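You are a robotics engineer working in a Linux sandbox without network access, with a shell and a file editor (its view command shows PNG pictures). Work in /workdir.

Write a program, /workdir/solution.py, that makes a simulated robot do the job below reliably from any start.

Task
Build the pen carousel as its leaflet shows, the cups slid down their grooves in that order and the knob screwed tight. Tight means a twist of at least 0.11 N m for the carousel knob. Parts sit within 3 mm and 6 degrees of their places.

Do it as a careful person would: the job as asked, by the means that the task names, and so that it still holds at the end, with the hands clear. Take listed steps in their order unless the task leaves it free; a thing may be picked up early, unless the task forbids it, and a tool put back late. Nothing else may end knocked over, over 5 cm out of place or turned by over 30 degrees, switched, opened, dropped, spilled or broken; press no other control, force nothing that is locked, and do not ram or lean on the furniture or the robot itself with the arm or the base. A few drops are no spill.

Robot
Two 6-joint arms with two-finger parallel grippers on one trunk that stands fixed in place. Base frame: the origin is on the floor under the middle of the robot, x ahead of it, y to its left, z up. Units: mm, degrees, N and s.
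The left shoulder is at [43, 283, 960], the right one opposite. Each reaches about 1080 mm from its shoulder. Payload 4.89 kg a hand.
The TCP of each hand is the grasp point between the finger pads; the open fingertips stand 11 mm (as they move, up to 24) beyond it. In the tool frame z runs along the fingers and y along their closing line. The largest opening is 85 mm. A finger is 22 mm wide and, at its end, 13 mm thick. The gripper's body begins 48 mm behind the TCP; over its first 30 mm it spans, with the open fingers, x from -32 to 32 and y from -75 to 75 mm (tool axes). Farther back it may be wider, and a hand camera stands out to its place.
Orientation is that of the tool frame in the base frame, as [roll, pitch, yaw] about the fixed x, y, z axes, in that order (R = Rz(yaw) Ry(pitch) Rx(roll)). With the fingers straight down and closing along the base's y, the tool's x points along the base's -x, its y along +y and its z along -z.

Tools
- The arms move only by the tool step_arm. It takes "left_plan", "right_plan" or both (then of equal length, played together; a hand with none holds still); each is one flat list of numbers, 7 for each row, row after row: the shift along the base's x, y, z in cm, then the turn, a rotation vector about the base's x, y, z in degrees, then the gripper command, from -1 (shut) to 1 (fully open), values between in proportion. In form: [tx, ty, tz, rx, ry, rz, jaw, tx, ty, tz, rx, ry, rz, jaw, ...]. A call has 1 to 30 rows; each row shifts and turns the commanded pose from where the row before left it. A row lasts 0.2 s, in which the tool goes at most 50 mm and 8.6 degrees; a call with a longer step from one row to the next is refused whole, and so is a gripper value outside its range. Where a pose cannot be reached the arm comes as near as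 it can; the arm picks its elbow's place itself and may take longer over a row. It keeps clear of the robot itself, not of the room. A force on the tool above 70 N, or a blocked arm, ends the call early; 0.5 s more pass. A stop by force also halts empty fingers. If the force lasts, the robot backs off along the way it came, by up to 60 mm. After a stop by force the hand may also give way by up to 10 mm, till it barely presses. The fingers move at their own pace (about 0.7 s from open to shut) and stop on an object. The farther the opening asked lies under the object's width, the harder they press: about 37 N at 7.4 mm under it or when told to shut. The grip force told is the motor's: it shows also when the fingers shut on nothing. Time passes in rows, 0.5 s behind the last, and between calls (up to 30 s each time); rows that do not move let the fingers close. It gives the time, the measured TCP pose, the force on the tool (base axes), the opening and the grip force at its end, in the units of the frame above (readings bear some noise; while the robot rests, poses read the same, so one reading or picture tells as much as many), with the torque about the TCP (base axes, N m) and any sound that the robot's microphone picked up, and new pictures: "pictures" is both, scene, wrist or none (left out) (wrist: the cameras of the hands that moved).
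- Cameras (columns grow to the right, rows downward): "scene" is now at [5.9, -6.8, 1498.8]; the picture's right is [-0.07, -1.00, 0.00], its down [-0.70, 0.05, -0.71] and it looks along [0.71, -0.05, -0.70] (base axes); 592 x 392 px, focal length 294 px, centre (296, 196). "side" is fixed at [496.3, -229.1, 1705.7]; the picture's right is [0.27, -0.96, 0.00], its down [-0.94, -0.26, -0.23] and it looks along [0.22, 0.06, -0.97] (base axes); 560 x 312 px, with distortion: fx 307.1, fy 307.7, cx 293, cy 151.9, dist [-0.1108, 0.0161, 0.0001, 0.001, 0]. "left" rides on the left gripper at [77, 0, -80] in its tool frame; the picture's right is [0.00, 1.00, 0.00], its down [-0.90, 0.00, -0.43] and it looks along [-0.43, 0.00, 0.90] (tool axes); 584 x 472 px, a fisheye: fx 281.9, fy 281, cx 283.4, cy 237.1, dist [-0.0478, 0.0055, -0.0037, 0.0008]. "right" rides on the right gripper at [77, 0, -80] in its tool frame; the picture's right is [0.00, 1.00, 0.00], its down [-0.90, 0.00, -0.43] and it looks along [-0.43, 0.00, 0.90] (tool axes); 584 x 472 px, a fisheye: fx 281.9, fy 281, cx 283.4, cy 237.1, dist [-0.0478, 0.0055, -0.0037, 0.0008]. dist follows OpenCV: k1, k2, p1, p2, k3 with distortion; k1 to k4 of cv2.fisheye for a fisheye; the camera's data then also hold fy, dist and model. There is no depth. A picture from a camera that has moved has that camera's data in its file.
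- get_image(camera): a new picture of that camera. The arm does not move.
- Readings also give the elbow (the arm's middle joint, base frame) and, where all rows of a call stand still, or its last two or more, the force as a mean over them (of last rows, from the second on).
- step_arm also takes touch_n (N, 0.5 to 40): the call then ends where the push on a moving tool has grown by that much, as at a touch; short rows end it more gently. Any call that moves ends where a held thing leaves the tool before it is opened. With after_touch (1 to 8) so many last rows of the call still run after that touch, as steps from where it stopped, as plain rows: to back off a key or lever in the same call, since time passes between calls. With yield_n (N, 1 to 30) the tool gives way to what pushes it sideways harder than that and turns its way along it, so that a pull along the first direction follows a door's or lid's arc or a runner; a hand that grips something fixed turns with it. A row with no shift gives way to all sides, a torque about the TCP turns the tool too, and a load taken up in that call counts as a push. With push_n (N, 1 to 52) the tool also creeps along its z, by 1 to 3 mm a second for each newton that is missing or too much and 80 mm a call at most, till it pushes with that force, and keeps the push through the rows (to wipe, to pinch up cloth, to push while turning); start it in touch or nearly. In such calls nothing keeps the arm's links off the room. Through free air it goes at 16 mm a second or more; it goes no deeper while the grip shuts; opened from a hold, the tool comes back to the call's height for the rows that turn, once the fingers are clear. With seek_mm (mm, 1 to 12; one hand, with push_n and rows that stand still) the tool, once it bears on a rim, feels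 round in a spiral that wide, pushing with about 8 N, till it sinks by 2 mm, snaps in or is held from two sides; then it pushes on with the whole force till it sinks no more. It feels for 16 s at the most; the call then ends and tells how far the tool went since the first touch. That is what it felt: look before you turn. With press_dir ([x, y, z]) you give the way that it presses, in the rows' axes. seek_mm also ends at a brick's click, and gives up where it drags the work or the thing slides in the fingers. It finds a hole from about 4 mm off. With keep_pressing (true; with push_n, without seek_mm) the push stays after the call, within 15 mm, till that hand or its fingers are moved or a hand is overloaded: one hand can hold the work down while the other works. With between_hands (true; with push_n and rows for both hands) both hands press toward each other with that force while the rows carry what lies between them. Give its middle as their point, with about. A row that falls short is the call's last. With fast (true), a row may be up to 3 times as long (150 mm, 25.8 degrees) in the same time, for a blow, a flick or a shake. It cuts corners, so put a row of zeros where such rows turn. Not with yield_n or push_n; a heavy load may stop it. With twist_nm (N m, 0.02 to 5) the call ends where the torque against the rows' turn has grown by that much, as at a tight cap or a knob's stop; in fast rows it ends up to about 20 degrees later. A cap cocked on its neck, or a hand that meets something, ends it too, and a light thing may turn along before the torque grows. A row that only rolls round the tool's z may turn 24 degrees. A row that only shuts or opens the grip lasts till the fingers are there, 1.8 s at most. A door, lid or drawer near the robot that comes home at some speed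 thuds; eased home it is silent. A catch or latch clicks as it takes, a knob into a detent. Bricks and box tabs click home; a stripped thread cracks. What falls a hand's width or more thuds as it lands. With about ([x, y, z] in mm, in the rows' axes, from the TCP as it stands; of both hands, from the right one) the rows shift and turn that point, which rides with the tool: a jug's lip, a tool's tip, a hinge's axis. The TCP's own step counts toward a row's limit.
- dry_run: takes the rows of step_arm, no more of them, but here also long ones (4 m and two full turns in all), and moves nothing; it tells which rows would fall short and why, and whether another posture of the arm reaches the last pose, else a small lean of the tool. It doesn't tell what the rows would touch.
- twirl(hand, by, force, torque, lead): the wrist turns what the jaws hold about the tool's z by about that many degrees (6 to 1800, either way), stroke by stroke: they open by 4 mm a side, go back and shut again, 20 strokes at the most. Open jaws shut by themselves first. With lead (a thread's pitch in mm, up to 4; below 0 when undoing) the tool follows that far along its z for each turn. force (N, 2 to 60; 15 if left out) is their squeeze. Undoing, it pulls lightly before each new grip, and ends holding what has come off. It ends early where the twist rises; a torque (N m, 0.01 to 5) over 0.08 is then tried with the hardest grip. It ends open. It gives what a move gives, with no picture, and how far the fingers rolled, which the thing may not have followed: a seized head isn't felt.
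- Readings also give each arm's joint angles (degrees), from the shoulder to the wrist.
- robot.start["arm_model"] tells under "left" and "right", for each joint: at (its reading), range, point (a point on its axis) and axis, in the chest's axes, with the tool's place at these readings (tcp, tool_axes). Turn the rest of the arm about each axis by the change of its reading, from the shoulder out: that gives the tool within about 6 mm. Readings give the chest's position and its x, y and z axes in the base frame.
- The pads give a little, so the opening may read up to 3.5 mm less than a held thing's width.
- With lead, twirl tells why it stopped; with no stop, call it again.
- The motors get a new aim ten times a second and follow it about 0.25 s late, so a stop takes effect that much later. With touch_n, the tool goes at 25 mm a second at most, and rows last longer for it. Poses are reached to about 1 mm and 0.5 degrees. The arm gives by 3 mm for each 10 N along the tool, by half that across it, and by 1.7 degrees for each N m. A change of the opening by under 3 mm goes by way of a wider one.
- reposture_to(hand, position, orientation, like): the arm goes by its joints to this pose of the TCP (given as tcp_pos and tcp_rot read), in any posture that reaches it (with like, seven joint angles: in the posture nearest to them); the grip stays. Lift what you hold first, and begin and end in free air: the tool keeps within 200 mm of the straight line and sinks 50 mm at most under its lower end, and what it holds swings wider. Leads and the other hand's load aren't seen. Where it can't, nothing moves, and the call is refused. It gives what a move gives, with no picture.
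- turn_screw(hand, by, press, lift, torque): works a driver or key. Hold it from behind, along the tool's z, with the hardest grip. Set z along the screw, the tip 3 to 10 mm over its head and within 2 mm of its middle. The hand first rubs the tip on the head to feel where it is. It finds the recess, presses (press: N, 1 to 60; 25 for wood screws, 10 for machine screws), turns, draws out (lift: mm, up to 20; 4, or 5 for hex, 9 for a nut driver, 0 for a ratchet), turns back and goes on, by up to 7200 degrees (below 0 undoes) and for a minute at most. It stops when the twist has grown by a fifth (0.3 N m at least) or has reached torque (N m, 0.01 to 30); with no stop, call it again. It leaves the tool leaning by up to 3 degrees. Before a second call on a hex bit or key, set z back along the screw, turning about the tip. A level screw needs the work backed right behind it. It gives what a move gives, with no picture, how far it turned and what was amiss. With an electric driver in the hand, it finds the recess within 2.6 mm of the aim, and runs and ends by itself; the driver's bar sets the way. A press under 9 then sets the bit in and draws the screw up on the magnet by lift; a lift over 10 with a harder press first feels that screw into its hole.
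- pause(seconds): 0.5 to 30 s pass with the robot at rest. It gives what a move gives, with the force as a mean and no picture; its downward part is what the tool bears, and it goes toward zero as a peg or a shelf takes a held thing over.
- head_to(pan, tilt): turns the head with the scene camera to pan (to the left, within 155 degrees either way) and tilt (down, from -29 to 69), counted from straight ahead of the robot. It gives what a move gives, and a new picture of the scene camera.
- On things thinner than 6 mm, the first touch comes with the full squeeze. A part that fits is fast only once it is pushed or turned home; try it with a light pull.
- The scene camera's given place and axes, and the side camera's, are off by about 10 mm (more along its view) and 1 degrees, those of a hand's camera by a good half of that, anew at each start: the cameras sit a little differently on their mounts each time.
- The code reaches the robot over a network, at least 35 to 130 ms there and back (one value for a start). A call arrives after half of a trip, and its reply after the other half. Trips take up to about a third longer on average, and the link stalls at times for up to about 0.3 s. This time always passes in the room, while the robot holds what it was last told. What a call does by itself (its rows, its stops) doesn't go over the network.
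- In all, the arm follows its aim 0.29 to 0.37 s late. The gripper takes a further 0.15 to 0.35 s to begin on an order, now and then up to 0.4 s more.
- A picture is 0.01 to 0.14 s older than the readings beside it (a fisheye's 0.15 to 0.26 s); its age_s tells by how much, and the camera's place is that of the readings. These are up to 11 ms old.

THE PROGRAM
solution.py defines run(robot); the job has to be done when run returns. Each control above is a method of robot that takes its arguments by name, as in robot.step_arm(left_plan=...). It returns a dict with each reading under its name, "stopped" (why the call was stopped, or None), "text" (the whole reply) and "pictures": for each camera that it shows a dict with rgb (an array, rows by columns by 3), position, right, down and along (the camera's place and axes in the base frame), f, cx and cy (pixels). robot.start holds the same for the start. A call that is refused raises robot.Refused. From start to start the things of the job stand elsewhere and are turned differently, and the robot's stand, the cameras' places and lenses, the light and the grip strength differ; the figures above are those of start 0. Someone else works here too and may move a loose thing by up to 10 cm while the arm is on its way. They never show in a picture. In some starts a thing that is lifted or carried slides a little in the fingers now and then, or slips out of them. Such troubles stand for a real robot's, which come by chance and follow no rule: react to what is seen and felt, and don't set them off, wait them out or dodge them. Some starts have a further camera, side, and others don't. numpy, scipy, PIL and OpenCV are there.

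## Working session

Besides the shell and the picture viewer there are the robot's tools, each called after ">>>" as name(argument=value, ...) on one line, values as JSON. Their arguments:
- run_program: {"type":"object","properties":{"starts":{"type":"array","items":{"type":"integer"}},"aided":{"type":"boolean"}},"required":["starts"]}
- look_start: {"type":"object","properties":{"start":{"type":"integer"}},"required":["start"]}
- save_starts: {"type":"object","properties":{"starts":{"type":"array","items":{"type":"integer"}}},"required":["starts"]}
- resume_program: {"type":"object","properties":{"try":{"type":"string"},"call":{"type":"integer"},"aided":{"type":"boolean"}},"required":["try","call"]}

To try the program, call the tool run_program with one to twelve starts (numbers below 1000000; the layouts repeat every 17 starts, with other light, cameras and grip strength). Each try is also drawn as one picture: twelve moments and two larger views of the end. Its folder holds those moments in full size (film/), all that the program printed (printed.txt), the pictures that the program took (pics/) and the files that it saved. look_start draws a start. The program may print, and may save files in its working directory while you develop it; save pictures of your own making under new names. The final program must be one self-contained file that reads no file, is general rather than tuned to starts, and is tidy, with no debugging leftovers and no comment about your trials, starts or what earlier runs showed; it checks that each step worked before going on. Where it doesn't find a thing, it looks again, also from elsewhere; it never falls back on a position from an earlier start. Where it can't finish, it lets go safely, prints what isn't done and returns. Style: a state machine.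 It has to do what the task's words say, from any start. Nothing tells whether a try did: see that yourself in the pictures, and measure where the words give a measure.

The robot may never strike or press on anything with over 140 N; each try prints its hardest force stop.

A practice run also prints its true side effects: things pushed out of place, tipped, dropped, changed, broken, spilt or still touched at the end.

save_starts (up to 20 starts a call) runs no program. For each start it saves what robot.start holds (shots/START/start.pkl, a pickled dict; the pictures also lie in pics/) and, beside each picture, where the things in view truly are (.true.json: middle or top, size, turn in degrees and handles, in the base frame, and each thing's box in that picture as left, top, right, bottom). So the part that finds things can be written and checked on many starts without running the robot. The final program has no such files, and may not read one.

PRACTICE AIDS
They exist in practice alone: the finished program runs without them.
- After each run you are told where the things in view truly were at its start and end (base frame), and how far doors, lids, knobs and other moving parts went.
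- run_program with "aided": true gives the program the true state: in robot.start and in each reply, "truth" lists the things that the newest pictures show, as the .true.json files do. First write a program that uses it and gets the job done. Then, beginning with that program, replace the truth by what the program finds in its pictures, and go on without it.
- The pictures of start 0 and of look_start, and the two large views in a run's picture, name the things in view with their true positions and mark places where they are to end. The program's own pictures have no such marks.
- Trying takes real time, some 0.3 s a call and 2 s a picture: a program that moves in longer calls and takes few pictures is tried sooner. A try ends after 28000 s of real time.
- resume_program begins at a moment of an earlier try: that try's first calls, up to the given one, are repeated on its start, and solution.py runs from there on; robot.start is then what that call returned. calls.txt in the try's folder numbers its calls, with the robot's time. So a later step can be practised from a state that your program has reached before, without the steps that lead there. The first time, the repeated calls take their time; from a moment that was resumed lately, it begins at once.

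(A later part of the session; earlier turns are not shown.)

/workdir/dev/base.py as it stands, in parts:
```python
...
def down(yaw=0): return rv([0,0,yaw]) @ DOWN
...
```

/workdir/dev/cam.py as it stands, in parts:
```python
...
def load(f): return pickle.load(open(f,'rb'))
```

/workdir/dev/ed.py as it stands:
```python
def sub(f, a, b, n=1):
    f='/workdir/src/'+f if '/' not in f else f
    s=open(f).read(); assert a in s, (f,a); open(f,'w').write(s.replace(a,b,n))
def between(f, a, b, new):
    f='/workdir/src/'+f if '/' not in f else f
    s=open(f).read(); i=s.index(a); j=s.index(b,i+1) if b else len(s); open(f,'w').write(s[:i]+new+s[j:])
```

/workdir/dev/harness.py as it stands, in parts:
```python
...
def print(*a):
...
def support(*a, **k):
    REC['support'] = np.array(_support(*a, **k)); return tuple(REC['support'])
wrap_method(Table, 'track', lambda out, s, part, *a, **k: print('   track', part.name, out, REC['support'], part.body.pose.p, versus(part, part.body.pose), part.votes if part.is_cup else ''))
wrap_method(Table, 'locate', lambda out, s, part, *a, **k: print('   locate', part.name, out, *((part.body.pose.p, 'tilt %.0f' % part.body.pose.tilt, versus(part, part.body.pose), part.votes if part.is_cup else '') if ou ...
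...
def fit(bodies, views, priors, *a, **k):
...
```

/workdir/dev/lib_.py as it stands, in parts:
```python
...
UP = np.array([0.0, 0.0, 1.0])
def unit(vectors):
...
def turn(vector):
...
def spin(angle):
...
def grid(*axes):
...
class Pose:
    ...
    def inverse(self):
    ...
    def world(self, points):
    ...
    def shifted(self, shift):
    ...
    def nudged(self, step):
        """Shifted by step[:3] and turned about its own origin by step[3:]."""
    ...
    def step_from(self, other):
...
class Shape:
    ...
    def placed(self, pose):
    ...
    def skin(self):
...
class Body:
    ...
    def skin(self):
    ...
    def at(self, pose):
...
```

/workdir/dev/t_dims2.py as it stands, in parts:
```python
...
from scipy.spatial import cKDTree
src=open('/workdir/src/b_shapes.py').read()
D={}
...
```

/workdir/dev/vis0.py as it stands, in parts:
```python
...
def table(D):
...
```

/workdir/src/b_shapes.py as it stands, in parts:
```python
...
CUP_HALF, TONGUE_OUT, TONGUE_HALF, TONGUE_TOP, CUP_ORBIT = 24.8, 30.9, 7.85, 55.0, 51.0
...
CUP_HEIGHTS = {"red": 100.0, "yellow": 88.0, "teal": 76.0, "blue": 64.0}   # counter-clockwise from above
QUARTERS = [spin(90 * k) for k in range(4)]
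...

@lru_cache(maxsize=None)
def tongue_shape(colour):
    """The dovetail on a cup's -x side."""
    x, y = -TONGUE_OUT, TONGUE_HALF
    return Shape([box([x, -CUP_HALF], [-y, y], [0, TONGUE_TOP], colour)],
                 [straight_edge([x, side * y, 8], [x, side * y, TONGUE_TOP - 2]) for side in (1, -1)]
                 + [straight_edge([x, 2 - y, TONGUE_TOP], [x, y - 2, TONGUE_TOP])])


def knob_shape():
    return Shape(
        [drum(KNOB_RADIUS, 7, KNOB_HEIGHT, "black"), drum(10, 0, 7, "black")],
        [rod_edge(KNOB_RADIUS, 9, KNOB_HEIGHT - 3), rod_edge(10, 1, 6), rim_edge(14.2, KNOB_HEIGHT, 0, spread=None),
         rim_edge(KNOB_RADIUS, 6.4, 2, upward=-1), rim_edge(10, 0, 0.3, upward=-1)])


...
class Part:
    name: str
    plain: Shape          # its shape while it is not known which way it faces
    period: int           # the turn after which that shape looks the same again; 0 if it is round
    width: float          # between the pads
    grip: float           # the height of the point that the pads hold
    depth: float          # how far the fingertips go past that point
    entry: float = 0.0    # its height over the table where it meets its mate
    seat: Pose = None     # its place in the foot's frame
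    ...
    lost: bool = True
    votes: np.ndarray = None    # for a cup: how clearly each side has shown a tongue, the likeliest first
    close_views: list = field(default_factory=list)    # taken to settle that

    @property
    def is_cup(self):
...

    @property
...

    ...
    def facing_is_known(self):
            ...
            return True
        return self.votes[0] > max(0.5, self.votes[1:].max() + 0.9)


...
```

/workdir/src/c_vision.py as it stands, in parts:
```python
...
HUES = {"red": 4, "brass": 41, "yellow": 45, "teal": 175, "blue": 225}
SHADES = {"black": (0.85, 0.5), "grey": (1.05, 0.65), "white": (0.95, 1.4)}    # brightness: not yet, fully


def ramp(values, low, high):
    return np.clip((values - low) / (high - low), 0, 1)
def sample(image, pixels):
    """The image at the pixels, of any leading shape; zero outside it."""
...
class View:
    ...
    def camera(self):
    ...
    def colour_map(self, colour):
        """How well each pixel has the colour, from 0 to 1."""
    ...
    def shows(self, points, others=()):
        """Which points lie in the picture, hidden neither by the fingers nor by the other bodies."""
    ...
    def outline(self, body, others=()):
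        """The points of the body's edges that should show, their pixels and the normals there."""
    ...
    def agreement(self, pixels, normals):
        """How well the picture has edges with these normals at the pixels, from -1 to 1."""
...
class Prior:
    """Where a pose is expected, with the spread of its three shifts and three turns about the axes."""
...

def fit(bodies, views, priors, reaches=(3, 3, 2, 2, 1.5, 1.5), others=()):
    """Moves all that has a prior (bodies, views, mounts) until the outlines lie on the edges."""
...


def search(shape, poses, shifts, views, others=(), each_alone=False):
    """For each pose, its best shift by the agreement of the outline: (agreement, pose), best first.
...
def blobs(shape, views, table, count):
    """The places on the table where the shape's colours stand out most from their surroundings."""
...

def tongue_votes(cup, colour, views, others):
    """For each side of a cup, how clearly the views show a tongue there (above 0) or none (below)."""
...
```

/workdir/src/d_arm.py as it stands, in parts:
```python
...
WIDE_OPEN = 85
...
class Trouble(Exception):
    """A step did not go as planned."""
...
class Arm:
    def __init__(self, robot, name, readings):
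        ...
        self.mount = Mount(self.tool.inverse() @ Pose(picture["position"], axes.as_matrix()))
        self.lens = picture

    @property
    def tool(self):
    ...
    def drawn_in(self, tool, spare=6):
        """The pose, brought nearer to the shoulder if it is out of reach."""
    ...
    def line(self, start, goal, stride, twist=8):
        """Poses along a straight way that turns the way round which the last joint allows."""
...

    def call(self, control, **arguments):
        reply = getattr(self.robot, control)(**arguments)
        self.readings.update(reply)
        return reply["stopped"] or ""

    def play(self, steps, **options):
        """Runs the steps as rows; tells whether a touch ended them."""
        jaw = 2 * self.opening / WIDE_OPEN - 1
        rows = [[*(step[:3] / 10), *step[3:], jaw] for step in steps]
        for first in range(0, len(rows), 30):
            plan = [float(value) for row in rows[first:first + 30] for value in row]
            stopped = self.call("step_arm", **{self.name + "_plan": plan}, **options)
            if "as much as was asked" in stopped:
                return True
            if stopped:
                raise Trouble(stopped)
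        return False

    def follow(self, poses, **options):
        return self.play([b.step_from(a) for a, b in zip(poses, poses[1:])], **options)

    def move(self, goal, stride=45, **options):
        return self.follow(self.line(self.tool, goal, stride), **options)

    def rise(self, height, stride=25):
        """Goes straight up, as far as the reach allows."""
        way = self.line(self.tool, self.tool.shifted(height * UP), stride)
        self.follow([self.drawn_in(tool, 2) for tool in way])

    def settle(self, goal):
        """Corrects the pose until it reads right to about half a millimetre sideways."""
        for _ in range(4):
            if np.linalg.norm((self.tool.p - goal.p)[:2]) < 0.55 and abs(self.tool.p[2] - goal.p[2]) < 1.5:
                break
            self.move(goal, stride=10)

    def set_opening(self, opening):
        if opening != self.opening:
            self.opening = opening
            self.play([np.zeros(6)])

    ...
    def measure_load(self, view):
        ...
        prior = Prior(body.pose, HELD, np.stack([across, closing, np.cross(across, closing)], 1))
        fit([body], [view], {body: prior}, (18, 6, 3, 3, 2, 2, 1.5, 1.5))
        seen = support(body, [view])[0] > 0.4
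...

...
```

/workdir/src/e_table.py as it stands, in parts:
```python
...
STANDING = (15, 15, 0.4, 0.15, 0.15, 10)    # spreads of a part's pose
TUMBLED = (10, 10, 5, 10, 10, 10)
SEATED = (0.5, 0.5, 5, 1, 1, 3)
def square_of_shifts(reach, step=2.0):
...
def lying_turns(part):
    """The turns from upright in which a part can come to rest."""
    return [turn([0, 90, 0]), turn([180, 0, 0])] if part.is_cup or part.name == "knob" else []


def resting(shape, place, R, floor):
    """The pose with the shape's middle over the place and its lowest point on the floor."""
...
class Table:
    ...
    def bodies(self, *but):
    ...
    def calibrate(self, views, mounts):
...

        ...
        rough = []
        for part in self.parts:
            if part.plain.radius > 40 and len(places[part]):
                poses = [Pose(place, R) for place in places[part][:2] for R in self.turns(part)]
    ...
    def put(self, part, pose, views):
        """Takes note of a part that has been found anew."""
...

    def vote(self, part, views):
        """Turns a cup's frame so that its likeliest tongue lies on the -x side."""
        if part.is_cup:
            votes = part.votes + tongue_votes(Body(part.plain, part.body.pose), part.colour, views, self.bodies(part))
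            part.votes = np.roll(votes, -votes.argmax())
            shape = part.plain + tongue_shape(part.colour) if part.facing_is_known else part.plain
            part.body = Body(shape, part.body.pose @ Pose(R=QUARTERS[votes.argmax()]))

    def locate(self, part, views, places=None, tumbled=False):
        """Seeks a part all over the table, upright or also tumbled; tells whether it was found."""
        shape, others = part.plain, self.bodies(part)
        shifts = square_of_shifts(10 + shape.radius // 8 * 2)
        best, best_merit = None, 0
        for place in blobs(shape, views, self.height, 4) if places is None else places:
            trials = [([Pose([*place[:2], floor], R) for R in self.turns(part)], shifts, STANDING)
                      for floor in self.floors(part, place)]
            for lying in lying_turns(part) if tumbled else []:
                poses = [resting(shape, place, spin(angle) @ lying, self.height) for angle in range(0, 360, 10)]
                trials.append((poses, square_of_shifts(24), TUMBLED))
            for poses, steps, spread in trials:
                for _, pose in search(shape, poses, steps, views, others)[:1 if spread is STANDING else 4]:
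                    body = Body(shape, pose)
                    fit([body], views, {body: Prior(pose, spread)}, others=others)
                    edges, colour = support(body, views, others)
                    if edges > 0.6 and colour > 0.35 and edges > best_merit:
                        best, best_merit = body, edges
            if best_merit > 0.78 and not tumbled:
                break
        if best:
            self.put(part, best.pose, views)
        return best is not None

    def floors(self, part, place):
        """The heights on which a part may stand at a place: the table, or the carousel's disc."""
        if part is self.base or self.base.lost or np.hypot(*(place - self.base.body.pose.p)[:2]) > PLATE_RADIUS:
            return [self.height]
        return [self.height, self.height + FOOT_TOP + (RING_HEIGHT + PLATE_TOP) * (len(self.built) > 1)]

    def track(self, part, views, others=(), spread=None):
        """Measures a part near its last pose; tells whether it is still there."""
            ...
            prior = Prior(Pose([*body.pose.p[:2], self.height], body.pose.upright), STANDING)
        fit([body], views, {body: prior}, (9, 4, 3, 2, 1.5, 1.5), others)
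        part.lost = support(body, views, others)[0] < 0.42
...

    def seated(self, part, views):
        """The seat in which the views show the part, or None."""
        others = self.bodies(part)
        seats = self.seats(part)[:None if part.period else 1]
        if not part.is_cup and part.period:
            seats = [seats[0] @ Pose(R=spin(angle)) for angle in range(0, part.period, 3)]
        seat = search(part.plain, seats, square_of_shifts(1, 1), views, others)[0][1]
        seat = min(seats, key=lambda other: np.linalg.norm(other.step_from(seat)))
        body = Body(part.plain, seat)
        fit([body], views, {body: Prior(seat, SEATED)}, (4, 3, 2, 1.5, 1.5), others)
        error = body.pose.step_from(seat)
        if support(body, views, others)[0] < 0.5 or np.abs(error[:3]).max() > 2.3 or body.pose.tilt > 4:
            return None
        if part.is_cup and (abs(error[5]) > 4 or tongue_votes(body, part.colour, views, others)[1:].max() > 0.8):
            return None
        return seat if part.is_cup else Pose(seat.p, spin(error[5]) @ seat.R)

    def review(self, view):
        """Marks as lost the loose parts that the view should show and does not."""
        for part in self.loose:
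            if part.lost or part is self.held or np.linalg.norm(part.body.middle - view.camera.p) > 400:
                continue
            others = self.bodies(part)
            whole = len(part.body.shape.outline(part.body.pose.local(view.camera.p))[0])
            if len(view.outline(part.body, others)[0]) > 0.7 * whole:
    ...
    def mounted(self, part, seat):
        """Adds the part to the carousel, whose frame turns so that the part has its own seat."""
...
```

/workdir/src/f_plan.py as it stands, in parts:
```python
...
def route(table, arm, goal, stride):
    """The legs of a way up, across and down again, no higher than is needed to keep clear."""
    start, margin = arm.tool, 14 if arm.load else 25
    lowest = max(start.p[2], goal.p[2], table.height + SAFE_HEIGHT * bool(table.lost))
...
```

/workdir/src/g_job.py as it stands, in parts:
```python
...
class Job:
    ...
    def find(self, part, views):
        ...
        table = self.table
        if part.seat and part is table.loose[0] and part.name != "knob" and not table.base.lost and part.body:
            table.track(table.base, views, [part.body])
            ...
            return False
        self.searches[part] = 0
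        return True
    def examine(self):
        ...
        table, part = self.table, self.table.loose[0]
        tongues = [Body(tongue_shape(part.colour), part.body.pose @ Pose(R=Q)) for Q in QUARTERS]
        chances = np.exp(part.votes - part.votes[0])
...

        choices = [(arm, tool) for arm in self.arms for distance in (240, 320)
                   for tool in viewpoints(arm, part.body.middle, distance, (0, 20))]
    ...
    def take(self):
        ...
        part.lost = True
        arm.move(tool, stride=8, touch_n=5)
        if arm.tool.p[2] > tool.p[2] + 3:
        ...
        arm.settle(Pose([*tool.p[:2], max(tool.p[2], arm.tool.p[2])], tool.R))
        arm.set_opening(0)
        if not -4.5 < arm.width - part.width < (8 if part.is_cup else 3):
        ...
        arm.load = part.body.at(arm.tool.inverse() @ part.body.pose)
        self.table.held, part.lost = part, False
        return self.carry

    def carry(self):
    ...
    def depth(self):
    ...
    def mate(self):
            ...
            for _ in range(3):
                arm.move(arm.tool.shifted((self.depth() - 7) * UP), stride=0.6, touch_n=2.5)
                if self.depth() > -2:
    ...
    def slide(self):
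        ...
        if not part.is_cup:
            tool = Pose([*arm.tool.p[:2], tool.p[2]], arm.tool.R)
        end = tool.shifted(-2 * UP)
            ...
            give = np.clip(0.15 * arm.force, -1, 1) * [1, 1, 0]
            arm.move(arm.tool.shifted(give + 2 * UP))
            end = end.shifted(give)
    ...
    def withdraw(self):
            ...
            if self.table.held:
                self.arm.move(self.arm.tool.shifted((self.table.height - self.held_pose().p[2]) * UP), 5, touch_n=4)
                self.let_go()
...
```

```bash
cd /workdir && PYTHONPATH=dev python3 - <<'EOF'
from ed import *
# facings
sub('b_shapes.py','''def knob_shape():''','''@lru_cache(maxsize=None)
def facings(colour):
    """The eight poses in which a cup without its tongue fills the same space; four are upside down."""
    return [end @ Pose(R=Q) for end in (Pose(), Pose(CUP_HEIGHTS[colour] * UP, turn([180, 0, 0]))) for Q in QUARTERS]


def knob_shape():''')
sub('b_shapes.py','''    votes: np.ndarray = None    # for a cup: how clearly each side has shown a tongue, the likeliest first
    close_views: list = field(default_factory=list)    # taken to settle that
''','''    votes: np.ndarray = None    # for a cup: the evidence for each of its facings, the likeliest first
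    close_views: list = field(default_factory=list)    # taken to settle its facing
''')
sub('b_shapes.py','''        return self.votes[0] > max(0.5, self.votes[1:].max() + 0.9)
''','''        return self.votes[0] - self.votes[1:].max() > (0.9 if self.votes[0] > 0.5 else 1.5)
''')
between('c_vision.py','def tongue_votes','','''def tongue_evidence(view, cup, colour, others):
    """Above 0 if the view shows a tongue on the cup's -x side, by its creases or its bulge; below 0 if none."""
    tongue, own = Body(tongue_shape(colour), cup.pose), view.outline(cup)[1]
    if len(own) < 20:
        return 0
    _, pixels, normals = view.outline(tongue, (cup, *others))
    apart = np.linalg.norm(pixels[:, None] - own, axis=2).min(1) > 3.5
    creases = view.agreement(pixels[apart], normals[apart]) - 0.33
    ridge = cup.pose.world(grid([1.5 - TONGUE_OUT], np.linspace(-6, 6, 4), np.linspace(8, TONGUE_TOP - 3, 12)))
    pixels = view.pixels(ridge[view.shows(ridge, (cup, *others))])
    hull = cv2.convexHull(view.pixels(cup.skin).astype(np.float32))
    beside = np.array([cv2.pointPolygonTest(hull, tuple(pixel), True) < -1.2 for pixel in pixels], bool)
    bulge = sample(view.colour_map(colour), pixels[beside]) - 0.5
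    slant = np.linalg.norm(np.cross(unit(cup.middle - view.camera.p), cup.pose.R[:, 2]))
    return ramp(slant, 0.25, 0.45) * (creases.sum() / max(len(creases), 25) + bulge.sum() / max(len(bulge), 20))


def mouth_evidence(view, cup, colour, others):
    """Above 0 if the cup's top shows the edges and shades of an opening; below 0 if it is a plain face."""
    span = np.linspace(-19, 19, 12)
    points = cup.pose.world(grid(span, span, [CUP_HEIGHTS[colour]]))
    shown = view.shows(points, others)
    if shown.mean() < 0.8 or unit(view.camera.p - points.mean(0)) @ cup.pose.R[:, 2] < 0.3:
        return 0
    pixels = view.pixels(points[shown])
    dark, bright = np.percentile(sample(view.image, pixels).max(1), [5, 95])
    return 2 * (np.linalg.norm(sample(view.grain, pixels), axis=1).mean() - dark / max(bright, 1))


def facing_votes(cup, colour, views, others):
    """The evidence in the views for each of a cup's facings."""
    turned, votes = [cup.at(cup.pose @ facing) for facing in facings(colour)], np.zeros(8)
    for view in views:
        upright = mouth_evidence(view, turned[0], colour, others) - mouth_evidence(view, turned[4], colour, others)
        evidence = np.repeat([min(upright, 0), min(-upright, 0)], 4)
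        evidence = evidence + [tongue_evidence(view, body, colour, others) for body in turned]
        votes += ramp(np.linalg.norm(cup.middle - view.camera.p), 600, 300) * evidence
    return votes


''')
between('e_table.py','    def vote(','    def floors(','''    def vote(self, part, views):
        """Adds what the views tell of a cup's facing, and turns its frame to the likeliest one."""
        if part.is_cup:
            votes = part.votes + facing_votes(Body(part.plain, part.body.pose), part.colour, views, self.bodies(part))
            turns = np.array([facing.R for facing in facings(part.colour)])
            best = facings(part.colour)[votes.argmax()]
            part.votes = votes[np.einsum("aij,bij->ab", best.R @ turns, turns).argmax(1)]
            shape = part.plain + tongue_shape(part.colour) if part.facing_is_known else part.plain
            part.body = Body(shape, part.body.pose @ best)

    def locate(self, part, views, places=None, tumbled=False):
        """Seeks a part all over the table, upright or also tumbled; tells whether it was found."""
        shape, others = part.plain, self.bodies(part)
        best, best_merit = None, 0.6
        for place in blobs(shape, views, self.height, 4) if places is None else places:
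            guesses = []
            for floor in self.floors(part, place):
                poses = [Pose([*place[:2], floor], R) for R in self.turns(part)]
                pose = search(shape, poses, square_of_shifts(10 + shape.radius // 8 * 2), views, others)[0][1]
                guesses += [(pose, STANDING)] + [(pose, TUMBLED)] * tumbled
            for lying in lying_turns(part) if tumbled else []:
                poses = [resting(shape, place, spin(angle) @ lying, self.height) for angle in range(0, 360, 10)]
                guesses += [(pose, TUMBLED) for _, pose in search(shape, poses, square_of_shifts(24), views, others)[:3]]
            for pose, spread in guesses:
                body = Body(shape, pose)
                fit([body], views, {body: Prior(pose, spread)}, FINE if spread is STANDING else COARSE, others)
                edges, colour = support(body, views, others)
                merit = edges - 0.03 * (spread is TUMBLED)
                if merit > best_merit and colour > 0.35 and body.skin[:, 2].min() > self.height - 6:
                    best, best_merit = body, merit
            if best_merit > 0.78:
                break
        if best:
            self.put(part, best.pose, views)
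        return best is not None

''')
sub('e_table.py','''    return [turn([0, 90, 0]), turn([180, 0, 0])] if part.is_cup or part.name == "knob" else []
''','''    angles = (90,) if part.is_cup else {"knob": (90, 105, 180), "turntable": (123,)}.get(part.name, ())
    return [turn([0, angle, 0]) for angle in angles]
''')
sub('c_vision.py','''def fit(bodies, views, priors, reaches=(3, 3, 2, 2, 1.5, 1.5), others=()):''','''def fit(bodies, views, priors, reaches, others=()):''')
sub('c_vision.py','''    # brightness: not yet, fully
''','''    # brightness: not yet, fully
FINE = (3, 3, 2, 2, 1.5, 1.5)    # how many pixels away edges are sought in the rounds of a fit
COARSE = (9, 4, *FINE)
''')
sub('e_table.py','{body: prior}, (9, 4, 3, 2, 1.5, 1.5), others)','{body: prior}, COARSE, others)')
sub('d_arm.py','(18, 6, 3, 3, 2, 2, 1.5, 1.5))','(18, *COARSE))')
between('e_table.py','    def seated(','    def review(','''    def seated(self, part, views):
        """The seat in which the views show the part, or None. The carousel may have turned a little."""
        base, others = self.base.body, self.bodies(part, self.base)
        seats = self.seats(part)[:None if part.period else 1]
        seat = search(part.plain, seats, square_of_shifts(0), views, others)[0][1]
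        whole = Body(base.shape.placed(seat.inverse() @ base.pose) + part.plain, seat)
        spread = (3, 3, *STANDING[2:]) if self.built or part.period else (1, 1, 0.4, 0.15, 0.15, 0.01)
        fit([whole], views, {whole: Prior(seat, spread)}, (6, 4, *FINE), others)
        base = base.at(whole.pose @ seat.inverse() @ base.pose)
        body = Body(part.plain, whole.pose)
        fit([body], views, {body: Prior(whole.pose, SEATED)}, FINE, [base, *others])
        error = np.abs(body.pose.step_from(whole.pose))
        fits = max(*error[:3], abs(body.pose.p[2] - self.height - part.seat.p[2])) < 2.3 and error[3:].max() < 4
        stayed = np.linalg.norm(base.pose.p - self.base.body.pose.p) < 3.5
        if not (fits and stayed and support(body, views, [base, *others])[0] > 0.5):
            return None
        if part.is_cup:
            votes = facing_votes(body, part.colour, views, [base, *others])
            if votes[0] < votes.max() - 0.6:
                return None
        self.base.body = base
        return whole.pose

''')
sub('e_table.py','''        for part in self.loose:
            if part.lost or part is self.held or''','''        for part in self.parts:
            if part.lost or part is self.held or''')
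sub('e_table.py','Marks as lost the loose parts','Marks as lost the parts')
between('g_job.py','''        if part.seat and part is table.loose[0]''','''        self.searches[part] = 0''','''        if part is table.loose[0] and part.name != "knob" and part.body and (seat := table.seated(part, views)):
            table.mounted(part, seat)
            print(f"The {part.name} is in its place.")
        elif not (part.body and table.track(part, views) or table.locate(part, views, tumbled=True)):
            return False
''')
between('g_job.py','''        tongues = [Body''','''        choices = [(arm, tool) for arm in self.arms for distance''','''        tongues = [Body(tongue_shape(part.colour), part.body.pose @ facing) for facing in facings(part.colour)]
        chances = np.exp(part.votes - part.votes[0])

        def merit(view):
            slant = np.linalg.norm(np.cross(unit(part.body.middle - view.camera.p), part.body.pose.R[:, 2]))
            shown = [len(view.outline(tongue, table.bodies())[0]) for tongue in tongues]
            return ramp(slant, 0.2, 0.6) * ramp(slant, 1.2, 0.8) * chances @ shown

''')
# commanded pose
sub('d_arm.py','''        self.lens = picture
''','''        self.lens = picture
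        self.aim = self.tool     # where the last order sends the tool
''')
between('d_arm.py','    def call(','    def set_opening','''    def call(self, control, **arguments):
        reply = getattr(self.robot, control)(**arguments)
        self.readings.update(reply)
        if reply["stopped"] or control == "twirl":
            self.aim = self.tool
        return reply["stopped"] or ""

    def follow(self, poses, **options):
        """Runs from the first of the poses through the others; tells whether a touch ended that."""
        jaw = 2 * self.opening / WIDE_OPEN - 1
        for first in range(0, len(poses) - 1, 30):
            piece = poses[first:first + 31]
            steps = [b.step_from(a) for a, b in zip(piece, piece[1:])]
            plan = [float(value) for step in steps for value in (*(step[:3] / 10), *step[3:], jaw)]
            stopped = self.call("step_arm", **{self.name + "_plan": plan}, **options)
            if "as much as was asked" in stopped:
                return True
            if stopped:
                raise Trouble(stopped)
            self.aim = piece[-1]
        return False

    def move(self, goal, stride=45, **options):
        return self.follow(self.line(self.aim, goal, stride), **options)

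    def rise(self, height, stride=25):
        """Goes straight up, as far as the reach allows."""
        self.follow([self.drawn_in(tool, 2) for tool in self.line(self.aim, self.aim.shifted(height * UP), stride)])

    def settle(self, goal):
        """Goes to a pose and corrects it until it reads right to about half a millimetre sideways."""
        if np.linalg.norm(goal.step_from(self.aim)) > 0.3:
            self.move(goal, stride=10)
        for _ in range(3):
            error = self.tool.step_from(goal)
            if np.hypot(*error[:2]) < 0.55 and abs(error[2]) < 1.5:
                break
            self.aim = goal.nudged(0.8 * error)
            self.move(goal, stride=10)

''')
sub('d_arm.py','''            self.play([np.zeros(6)])''','''            self.move(self.aim)''')
sub('f_plan.py','start, margin = arm.tool,','start, margin = arm.aim,')
between('g_job.py','''        arm.move(tool, stride=8, touch_n=5)''','''        arm.set_opening(0)''','''        if arm.move(tool, stride=8, touch_n=5):
            if arm.tool.p[2] > tool.p[2] + 3:
                raise Trouble(f"the fingers met something above the {part.name}")
            tool = tool.shifted((arm.tool.p[2] + 1 - tool.p[2]) * UP)
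        arm.settle(tool)
''')
sub('g_job.py','''        self.table.held, part.lost = part, False
''','''        self.table.held, part.lost = part, False
        arm.rise(8, stride=2)
''')
sub('g_job.py','arm.move(arm.tool.shifted((self.depth() - 7) * UP)','arm.move(arm.aim.shifted((self.depth() - 7) * UP)')
sub('g_job.py','Pose([*arm.tool.p[:2], tool.p[2]], arm.tool.R)','Pose([*arm.aim.p[:2], tool.p[2]], arm.aim.R)')
sub('g_job.py','arm.move(arm.tool.shifted(give + 2 * UP))','arm.move(arm.aim.shifted(give + 2 * UP))')
sub('g_job.py','self.arm.move(self.arm.tool.shifted(','self.arm.move(self.arm.aim.shifted(')
sub('/workdir/dev/harness.py',"part.votes if part.is_cup else ''","part.votes.round(1) if part.is_cup else ''",5)
EOF
./build.sh
cat > dev/judge.py <<'EOF'
"""judge.py RUN: summary of each try of a run from its trace (and, if aided, the last truth)."""
import sys, glob, re
for d in sorted(glob.glob(f'/workdir/runs/{sys.argv[1]}_start*'), key=lambda d:int(d.split('start')[1])):
    L=open(d+'/trace.txt').read().split('\n')
    print('==',d.split('/')[-1],[l for l in L if l.startswith('END')])
    n=0
    for l in L:
        if l.startswith('['): n=l.split()[0][1:]
        if not l or l.startswith(('[','END','   track','   locate','   load','   table','The carousel is built')) or 'is in its place' in l and 'not' not in l: continue
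        if 'step_arm' in l or 'twirl' in l or 'rolled' in l or 'seated' in l and 'True' in l: continue
        if 'plan' in l and 'mounts=True' in l and 'lean 0->0' in l: continue
        if 'seated' in l and float(l.split('[')[1].split()[0])<0.4: continue
        print('  ',n,l.strip()[:150])
    probes=[]
    for l in L:
        if '] mate' in l: probes.append([l.split()[4][:4]])
        elif 'step_arm 2.5' in l: probes[-1].append(l.split('depth ')[1])
    print('   probes',' '.join(p[0]+':'+','.join(p[1:]) for p in probes),'examine',sum('] examine' in l for l in L))
EOF
```

```text
1654 solution.py
```

>>> run_program(starts=[3,4,5,6,7,8], aided=true)

```text
start 3: the program ran to its end; ended at 63 s after 44 calls; force stops 0; side effects: none; picture: runs/018_start3/film.png
truly, at the start (base frame, mm): carousel foot middle [730.0, -60.0, 805.0], turned -90.0 degrees; bearing ring middle [650.0, 62.0, 734.0], turned -102.0 degrees; carousel turntable middle [794.0, 136.0, 786.0], turned -87.0 degrees; red pen cup middle [745.0, -305.0, 780.0], turned 29.0 degrees; yellow pen cup middle [736.0, -195.0, 774.0], turned -98.0 degrees; teal pen cup middle [848.0, -152.0, 768.0], turned -10.0 degrees; blue pen cup middle [647.0, -297.0, 762.0], turned -112.0 degrees; carousel knob middle [850.0, -27.0, 743.0], turned -13.0 degrees; teal washi tape roll middle [670.0, 300.0, 742.0], turned -90.0 degrees; yellow washi tape roll middle [780.0, 305.0, 737.0], turned -90.0 degrees; tape stand middle [710.0, 430.0, 761.0], turned -90.0 degrees
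truly, at the end (base frame, mm): carousel foot middle [730.0, -60.0, 805.0], turned -90.0 degrees; bearing ring middle [650.0, 62.0, 734.0], turned -102.0 degrees; carousel turntable middle [794.0, 136.0, 786.0], turned -87.0 degrees; red pen cup middle [745.0, -305.0, 780.0], turned 29.0 degrees; yellow pen cup middle [736.0, -195.0, 774.0], turned -98.0 degrees; teal pen cup middle [848.0, -152.0, 768.0], turned -10.0 degrees; blue pen cup middle [647.0, -297.0, 762.0], turned -112.0 degrees; carousel knob middle [850.0, -27.0, 743.0], turned -13.0 degrees; carousel leaflet middle [1102.0, -114.0, 863.0], turned -77.0 degrees; tape spindle middle [730.0, 570.0, 783.0], turned -90.0 degrees; tape stand middle [710.0, 430.0, 761.0], turned -90.0 degrees; teal washi tape roll middle [670.0, 300.0, 742.0], turned -90.0 degrees
built 0 t 62.7

start 4: the program ran to its end; ended at 62 s after 44 calls; force stops 0; side effects: none; picture: runs/018_start4/film.png
truly, at the start (base frame, mm): carousel foot middle [709.0, -62.0, 805.0], turned -86.0 degrees; bearing ring middle [892.0, -99.0, 734.0], turned 97.0 degrees; carousel turntable middle [751.0, 125.0, 786.0], turned -95.0 degrees; red pen cup middle [665.0, -233.0, 780.0], turned 69.0 degrees; yellow pen cup middle [764.0, -247.0, 774.0], turned -77.0 degrees; teal pen cup middle [834.0, -352.0, 768.0], turned 75.0 degrees; blue pen cup middle [856.0, -186.0, 762.0], turned 7.0 degrees; carousel knob middle [878.0, 86.0, 743.0], turned 51.0 degrees; teal washi tape roll middle [670.0, 300.0, 742.0], turned -90.0 degrees; yellow washi tape roll middle [780.0, 305.0, 737.0], turned -90.0 degrees; tape stand middle [710.0, 430.0, 761.0], turned -90.0 degrees
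truly, at the end (base frame, mm): carousel foot middle [709.0, -62.0, 805.0], turned -86.0 degrees; bearing ring middle [892.0, -99.0, 734.0], turned 97.0 degrees; carousel turntable middle [751.0, 125.0, 786.0], turned -95.0 degrees; red pen cup middle [665.0, -233.0, 780.0], turned 69.0 degrees; yellow pen cup middle [764.0, -247.0, 774.0], turned -77.0 degrees; teal pen cup middle [834.0, -352.0, 768.0], turned 75.0 degrees; blue pen cup middle [856.0, -186.0, 762.0], turned 7.0 degrees; carousel knob middle [878.0, 86.0, 743.0], turned 51.0 degrees; carousel leaflet middle [1065.0, -21.0, 863.0], turned -88.0 degrees; tape spindle middle [730.0, 570.0, 783.0], turned -90.0 degrees; tape stand middle [710.0, 430.0, 761.0], turned -90.0 degrees; teal washi tape roll middle [670.0, 300.0, 742.0], turned -90.0 degrees
built 0 t 62.4

start 5: the program ran to its end; ended at 64 s after 44 calls; force stops 0; side effects: none; picture: runs/018_start5/film.png
truly, at the start (base frame, mm): carousel foot middle [765.0, -78.0, 805.0], turned -105.0 degrees; bearing ring middle [619.0, 23.0, 734.0], turned 37.0 degrees; carousel turntable middle [782.0, 121.0, 786.0], turned -98.0 degrees; red pen cup middle [791.0, -388.0, 780.0], turned 141.0 degrees; yellow pen cup middle [898.0, -248.0, 774.0], turned 34.0 degrees; teal pen cup middle [790.0, -264.0, 768.0], turned -155.0 degrees; blue pen cup middle [683.0, -212.0, 762.0], turned 177.0 degrees; carousel knob middle [593.0, 218.0, 743.0], turned 59.0 degrees; teal washi tape roll middle [670.0, 300.0, 742.0], turned -90.0 degrees; yellow washi tape roll middle [780.0, 305.0, 737.0], turned -90.0 degrees; tape stand middle [710.0, 430.0, 761.0], turned -90.0 degrees
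truly, at the end (base frame, mm): carousel foot middle [765.0, -78.0, 805.0], turned -105.0 degrees; bearing ring middle [619.0, 23.0, 734.0], turned 37.0 degrees; carousel turntable middle [782.0, 121.0, 786.0], turned -98.0 degrees; red pen cup middle [791.0, -388.0, 780.0], turned 141.0 degrees; yellow pen cup middle [898.0, -248.0, 774.0], turned 34.0 degrees; teal pen cup middle [790.0, -264.0, 768.0], turned -155.0 degrees; blue pen cup middle [683.0, -212.0, 762.0], turned 177.0 degrees; carousel knob middle [593.0, 218.0, 743.0], turned 59.0 degrees; carousel leaflet middle [1079.0, -122.0, 863.0], turned -95.0 degrees; tape spindle middle [730.0, 570.0, 783.0], turned -90.0 degrees; tape stand middle [710.0, 430.0, 761.0], turned -90.0 degrees; teal washi tape roll middle [670.0, 300.0, 742.0], turned -90.0 degrees
built 0 t 63.5

start 6: the program ran to its end; ended at 62 s after 44 calls; force stops 0; side effects: none; picture: runs/018_start6/film.png
truly, at the start (base frame, mm): carousel foot middle [842.0, -115.0, 805.0], turned -90.0 degrees; bearing ring middle [726.0, 42.0, 734.0], turned 86.0 degrees; carousel turntable middle [918.0, 68.0, 786.0], turned -85.0 degrees; red pen cup middle [791.0, -375.0, 780.0], turned 133.0 degrees; yellow pen cup middle [712.0, -117.0, 774.0], turned -172.0 degrees; teal pen cup middle [895.0, -256.0, 768.0], turned -159.0 degrees; blue pen cup middle [800.0, -254.0, 762.0], turned -111.0 degrees; carousel knob middle [797.0, 118.0, 743.0], turned 96.0 degrees; teal washi tape roll middle [770.0, 250.0, 742.0], turned -90.0 degrees
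truly, at the end (base frame, mm): carousel foot middle [842.0, -115.0, 805.0], turned -90.0 degrees; bearing ring middle [726.0, 42.0, 734.0], turned 86.0 degrees; carousel turntable middle [918.0, 68.0, 786.0], turned -85.0 degrees; red pen cup middle [791.0, -375.0, 780.0], turned 133.0 degrees; yellow pen cup middle [712.0, -117.0, 774.0], turned -172.0 degrees; teal pen cup middle [895.0, -256.0, 768.0], turned -159.0 degrees; blue pen cup middle [800.0, -254.0, 762.0], turned -111.0 degrees; carousel knob middle [797.0, 118.0, 743.0], turned 96.0 degrees; carousel leaflet middle [1178.0, -97.0, 863.0], turned -96.0 degrees
built 0 t 61.9

start 7: the program ran to its end; ended at 63 s after 44 calls; force stops 0; side effects: none; picture: runs/018_start7/film.png
truly, at the start (base frame, mm): carousel foot middle [742.0, -74.0, 805.0], turned -91.0 degrees; bearing ring middle [849.0, -10.0, 734.0], turned 91.0 degrees; carousel turntable middle [795.0, 143.0, 786.0], turned 64.0 degrees; red pen cup middle [823.0, -341.0, 780.0], turned -112.0 degrees; yellow pen cup middle [718.0, -216.0, 774.0], turned -9.0 degrees; teal pen cup middle [889.0, -159.0, 768.0], turned 133.0 degrees; blue pen cup middle [612.0, -5.0, 762.0], turned 83.0 degrees; carousel knob middle [641.0, 213.0, 743.0], turned -39.0 degrees; teal washi tape roll middle [670.0, 300.0, 742.0], turned -90.0 degrees; yellow washi tape roll middle [780.0, 305.0, 737.0], turned -90.0 degrees; tape stand middle [710.0, 430.0, 761.0], turned -90.0 degrees; pink washi tape roll middle [860.0, 390.0, 737.0], turned -90.0 degrees
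truly, at the end (base frame, mm): carousel foot middle [742.0, -74.0, 805.0], turned -91.0 degrees; bearing ring middle [849.0, -10.0, 734.0], turned 91.0 degrees; carousel turntable middle [795.0, 143.0, 786.0], turned 64.0 degrees; red pen cup middle [823.0, -341.0, 780.0], turned -112.0 degrees; yellow pen cup middle [718.0, -216.0, 774.0], turned -9.0 degrees; teal pen cup middle [889.0, -159.0, 768.0], turned 133.0 degrees; blue pen cup middle [612.0, -5.0, 762.0], turned 83.0 degrees; carousel knob middle [641.0, 213.0, 743.0], turned -39.0 degrees; carousel leaflet middle [1086.0, -123.0, 863.0], turned -89.0 degrees; tape spindle middle [730.0, 570.0, 783.0], turned -90.0 degrees; tape stand middle [710.0, 430.0, 761.0], turned -90.0 degrees; teal washi tape roll middle [670.0, 300.0, 742.0], turned -90.0 degrees
built 0 t 62.7

start 8: the program ran to its end; ended at 62 s after 44 calls; force stops 0; side effects: none; picture: runs/018_start8/film.png
truly, at the start (base frame, mm): carousel foot middle [839.0, -121.0, 805.0], turned 56.0 degrees; bearing ring middle [636.0, -55.0, 734.0], turned 85.0 degrees; carousel turntable middle [841.0, 130.0, 786.0], turned -180.0 degrees; red pen cup middle [800.0, -279.0, 780.0], turned -41.0 degrees; yellow pen cup middle [664.0, -208.0, 774.0], turned -49.0 degrees; teal pen cup middle [900.0, -453.0, 768.0], turned 68.0 degrees; blue pen cup middle [744.0, -417.0, 762.0], turned -102.0 degrees; carousel knob middle [625.0, 52.0, 743.0], turned 110.0 degrees; teal washi tape roll middle [670.0, 250.0, 742.0], turned -90.0 degrees; yellow washi tape roll middle [780.0, 255.0, 737.0], turned -90.0 degrees; tape stand middle [710.0, 380.0, 761.0], turned -90.0 degrees; pink washi tape roll middle [860.0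, 340.0, 737.0], turned -90.0 degrees; tape spindle middle [730.0, 520.0, 783.0], turned -90.0 degrees; blue washi tape roll middle [860.0, 425.0, 740.0], turned -90.0 degrees
truly, at the end (base frame, mm): carousel foot middle [839.0, -121.0, 805.0], turned 56.0 degrees; bearing ring middle [636.0, -55.0, 734.0], turned 85.0 degrees; carousel turntable middle [841.0, 130.0, 786.0], turned -180.0 degrees; red pen cup middle [800.0, -279.0, 780.0], turned -41.0 degrees; yellow pen cup middle [664.0, -208.0, 774.0], turned -49.0 degrees; teal pen cup middle [900.0, -453.0, 768.0], turned 68.0 degrees; blue pen cup middle [744.0, -417.0, 762.0], turned -102.0 degrees; carousel knob middle [625.0, 52.0, 743.0], turned 110.0 degrees; carousel leaflet middle [1062.0, -92.0, 863.0], turned -91.0 degrees; tape spindle middle [730.0, 520.0, 783.0], turned -90.0 degrees; tape stand middle [710.0, 380.0, 761.0], turned -90.0 degrees
built 0 t 61.6
```

```bash
cd /workdir && tail -14 runs/018_start3/trace.txt | cut -c1-200; ls shots; python3 -c "
import json
t=json.load(open('shots/6/pics/000_scene.true.json'));print([x['name'] for x in t['things']])"; grep -n "" dev/lay2.py | head -30
```

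```text
  File "solution.py", line 1622, in g
    out = f(*a, **k); after(out, *a, **k); return out
  File "solution.py", line 952, in locate
    self.put(part, best.pose, views)
    ~~~~~~~~^^^^^^^^^^^^^^^^^^^^^^^^
  File "solution.py", line 913, in put
    self.vote(part, views)
    ~~~~~~~~~^^^^^^^^^^^^^
  File "solution.py", line 922, in vote
    votes = part.votes + facing_votes(Body(part.plain, part.body.pose), part.colour, views, self.bodies(part))
            ~~~~~~~~~~~^~~~~~~~~~~~~~~~~~~~~~~~~~~~~~~~~~~~~~~~~~~~~~~~~~~~~~~~~~~~~~~~~~~~~~~~~~~~~~~~~~~~~~~
ValueError: operands could not be broadcast together with shapes (4,) (8,) 

END t=63 calls 44 cpu 14
0
1
10
11
12
13
14
15
16
2
3
4
5
6
7
8
9
['carousel foot', 'bearing ring', 'carousel turntable', 'red pen cup', 'yellow pen cup', 'teal pen cup', 'blue pen cup', 'carousel knob', 'teal washi tape roll']
1:import pickle, json, glob, numpy as np
2:for s in range(17):
3:    T={}
4:    for f in glob.glob(f'shots/{s}/pics/*.true.json'):
5:        J=json.load(open(f))
6:        J=J if isinstance(J,list) else J.get('things',J)
7:        for t in J: T[t['name']]=t
8:    job=[t for n,t in T.items() if any(k in n for k in ('cup','foot','bearing','knob','turn'))]
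9:    oth=[t for t in T.values() if t not in job]
10:    if s==0: print(job[0]); print(job[2]); print(job[3])
11:    print(s,' '.join(f"{t['name'][:12]}({t['centre'][0]:.0f},{t['centre'][1]:.0f} d{min(np.hypot(*(np.array(t['centre'])-j['centre'])[:2]) for j in job):.0f})" for t in oth))
```

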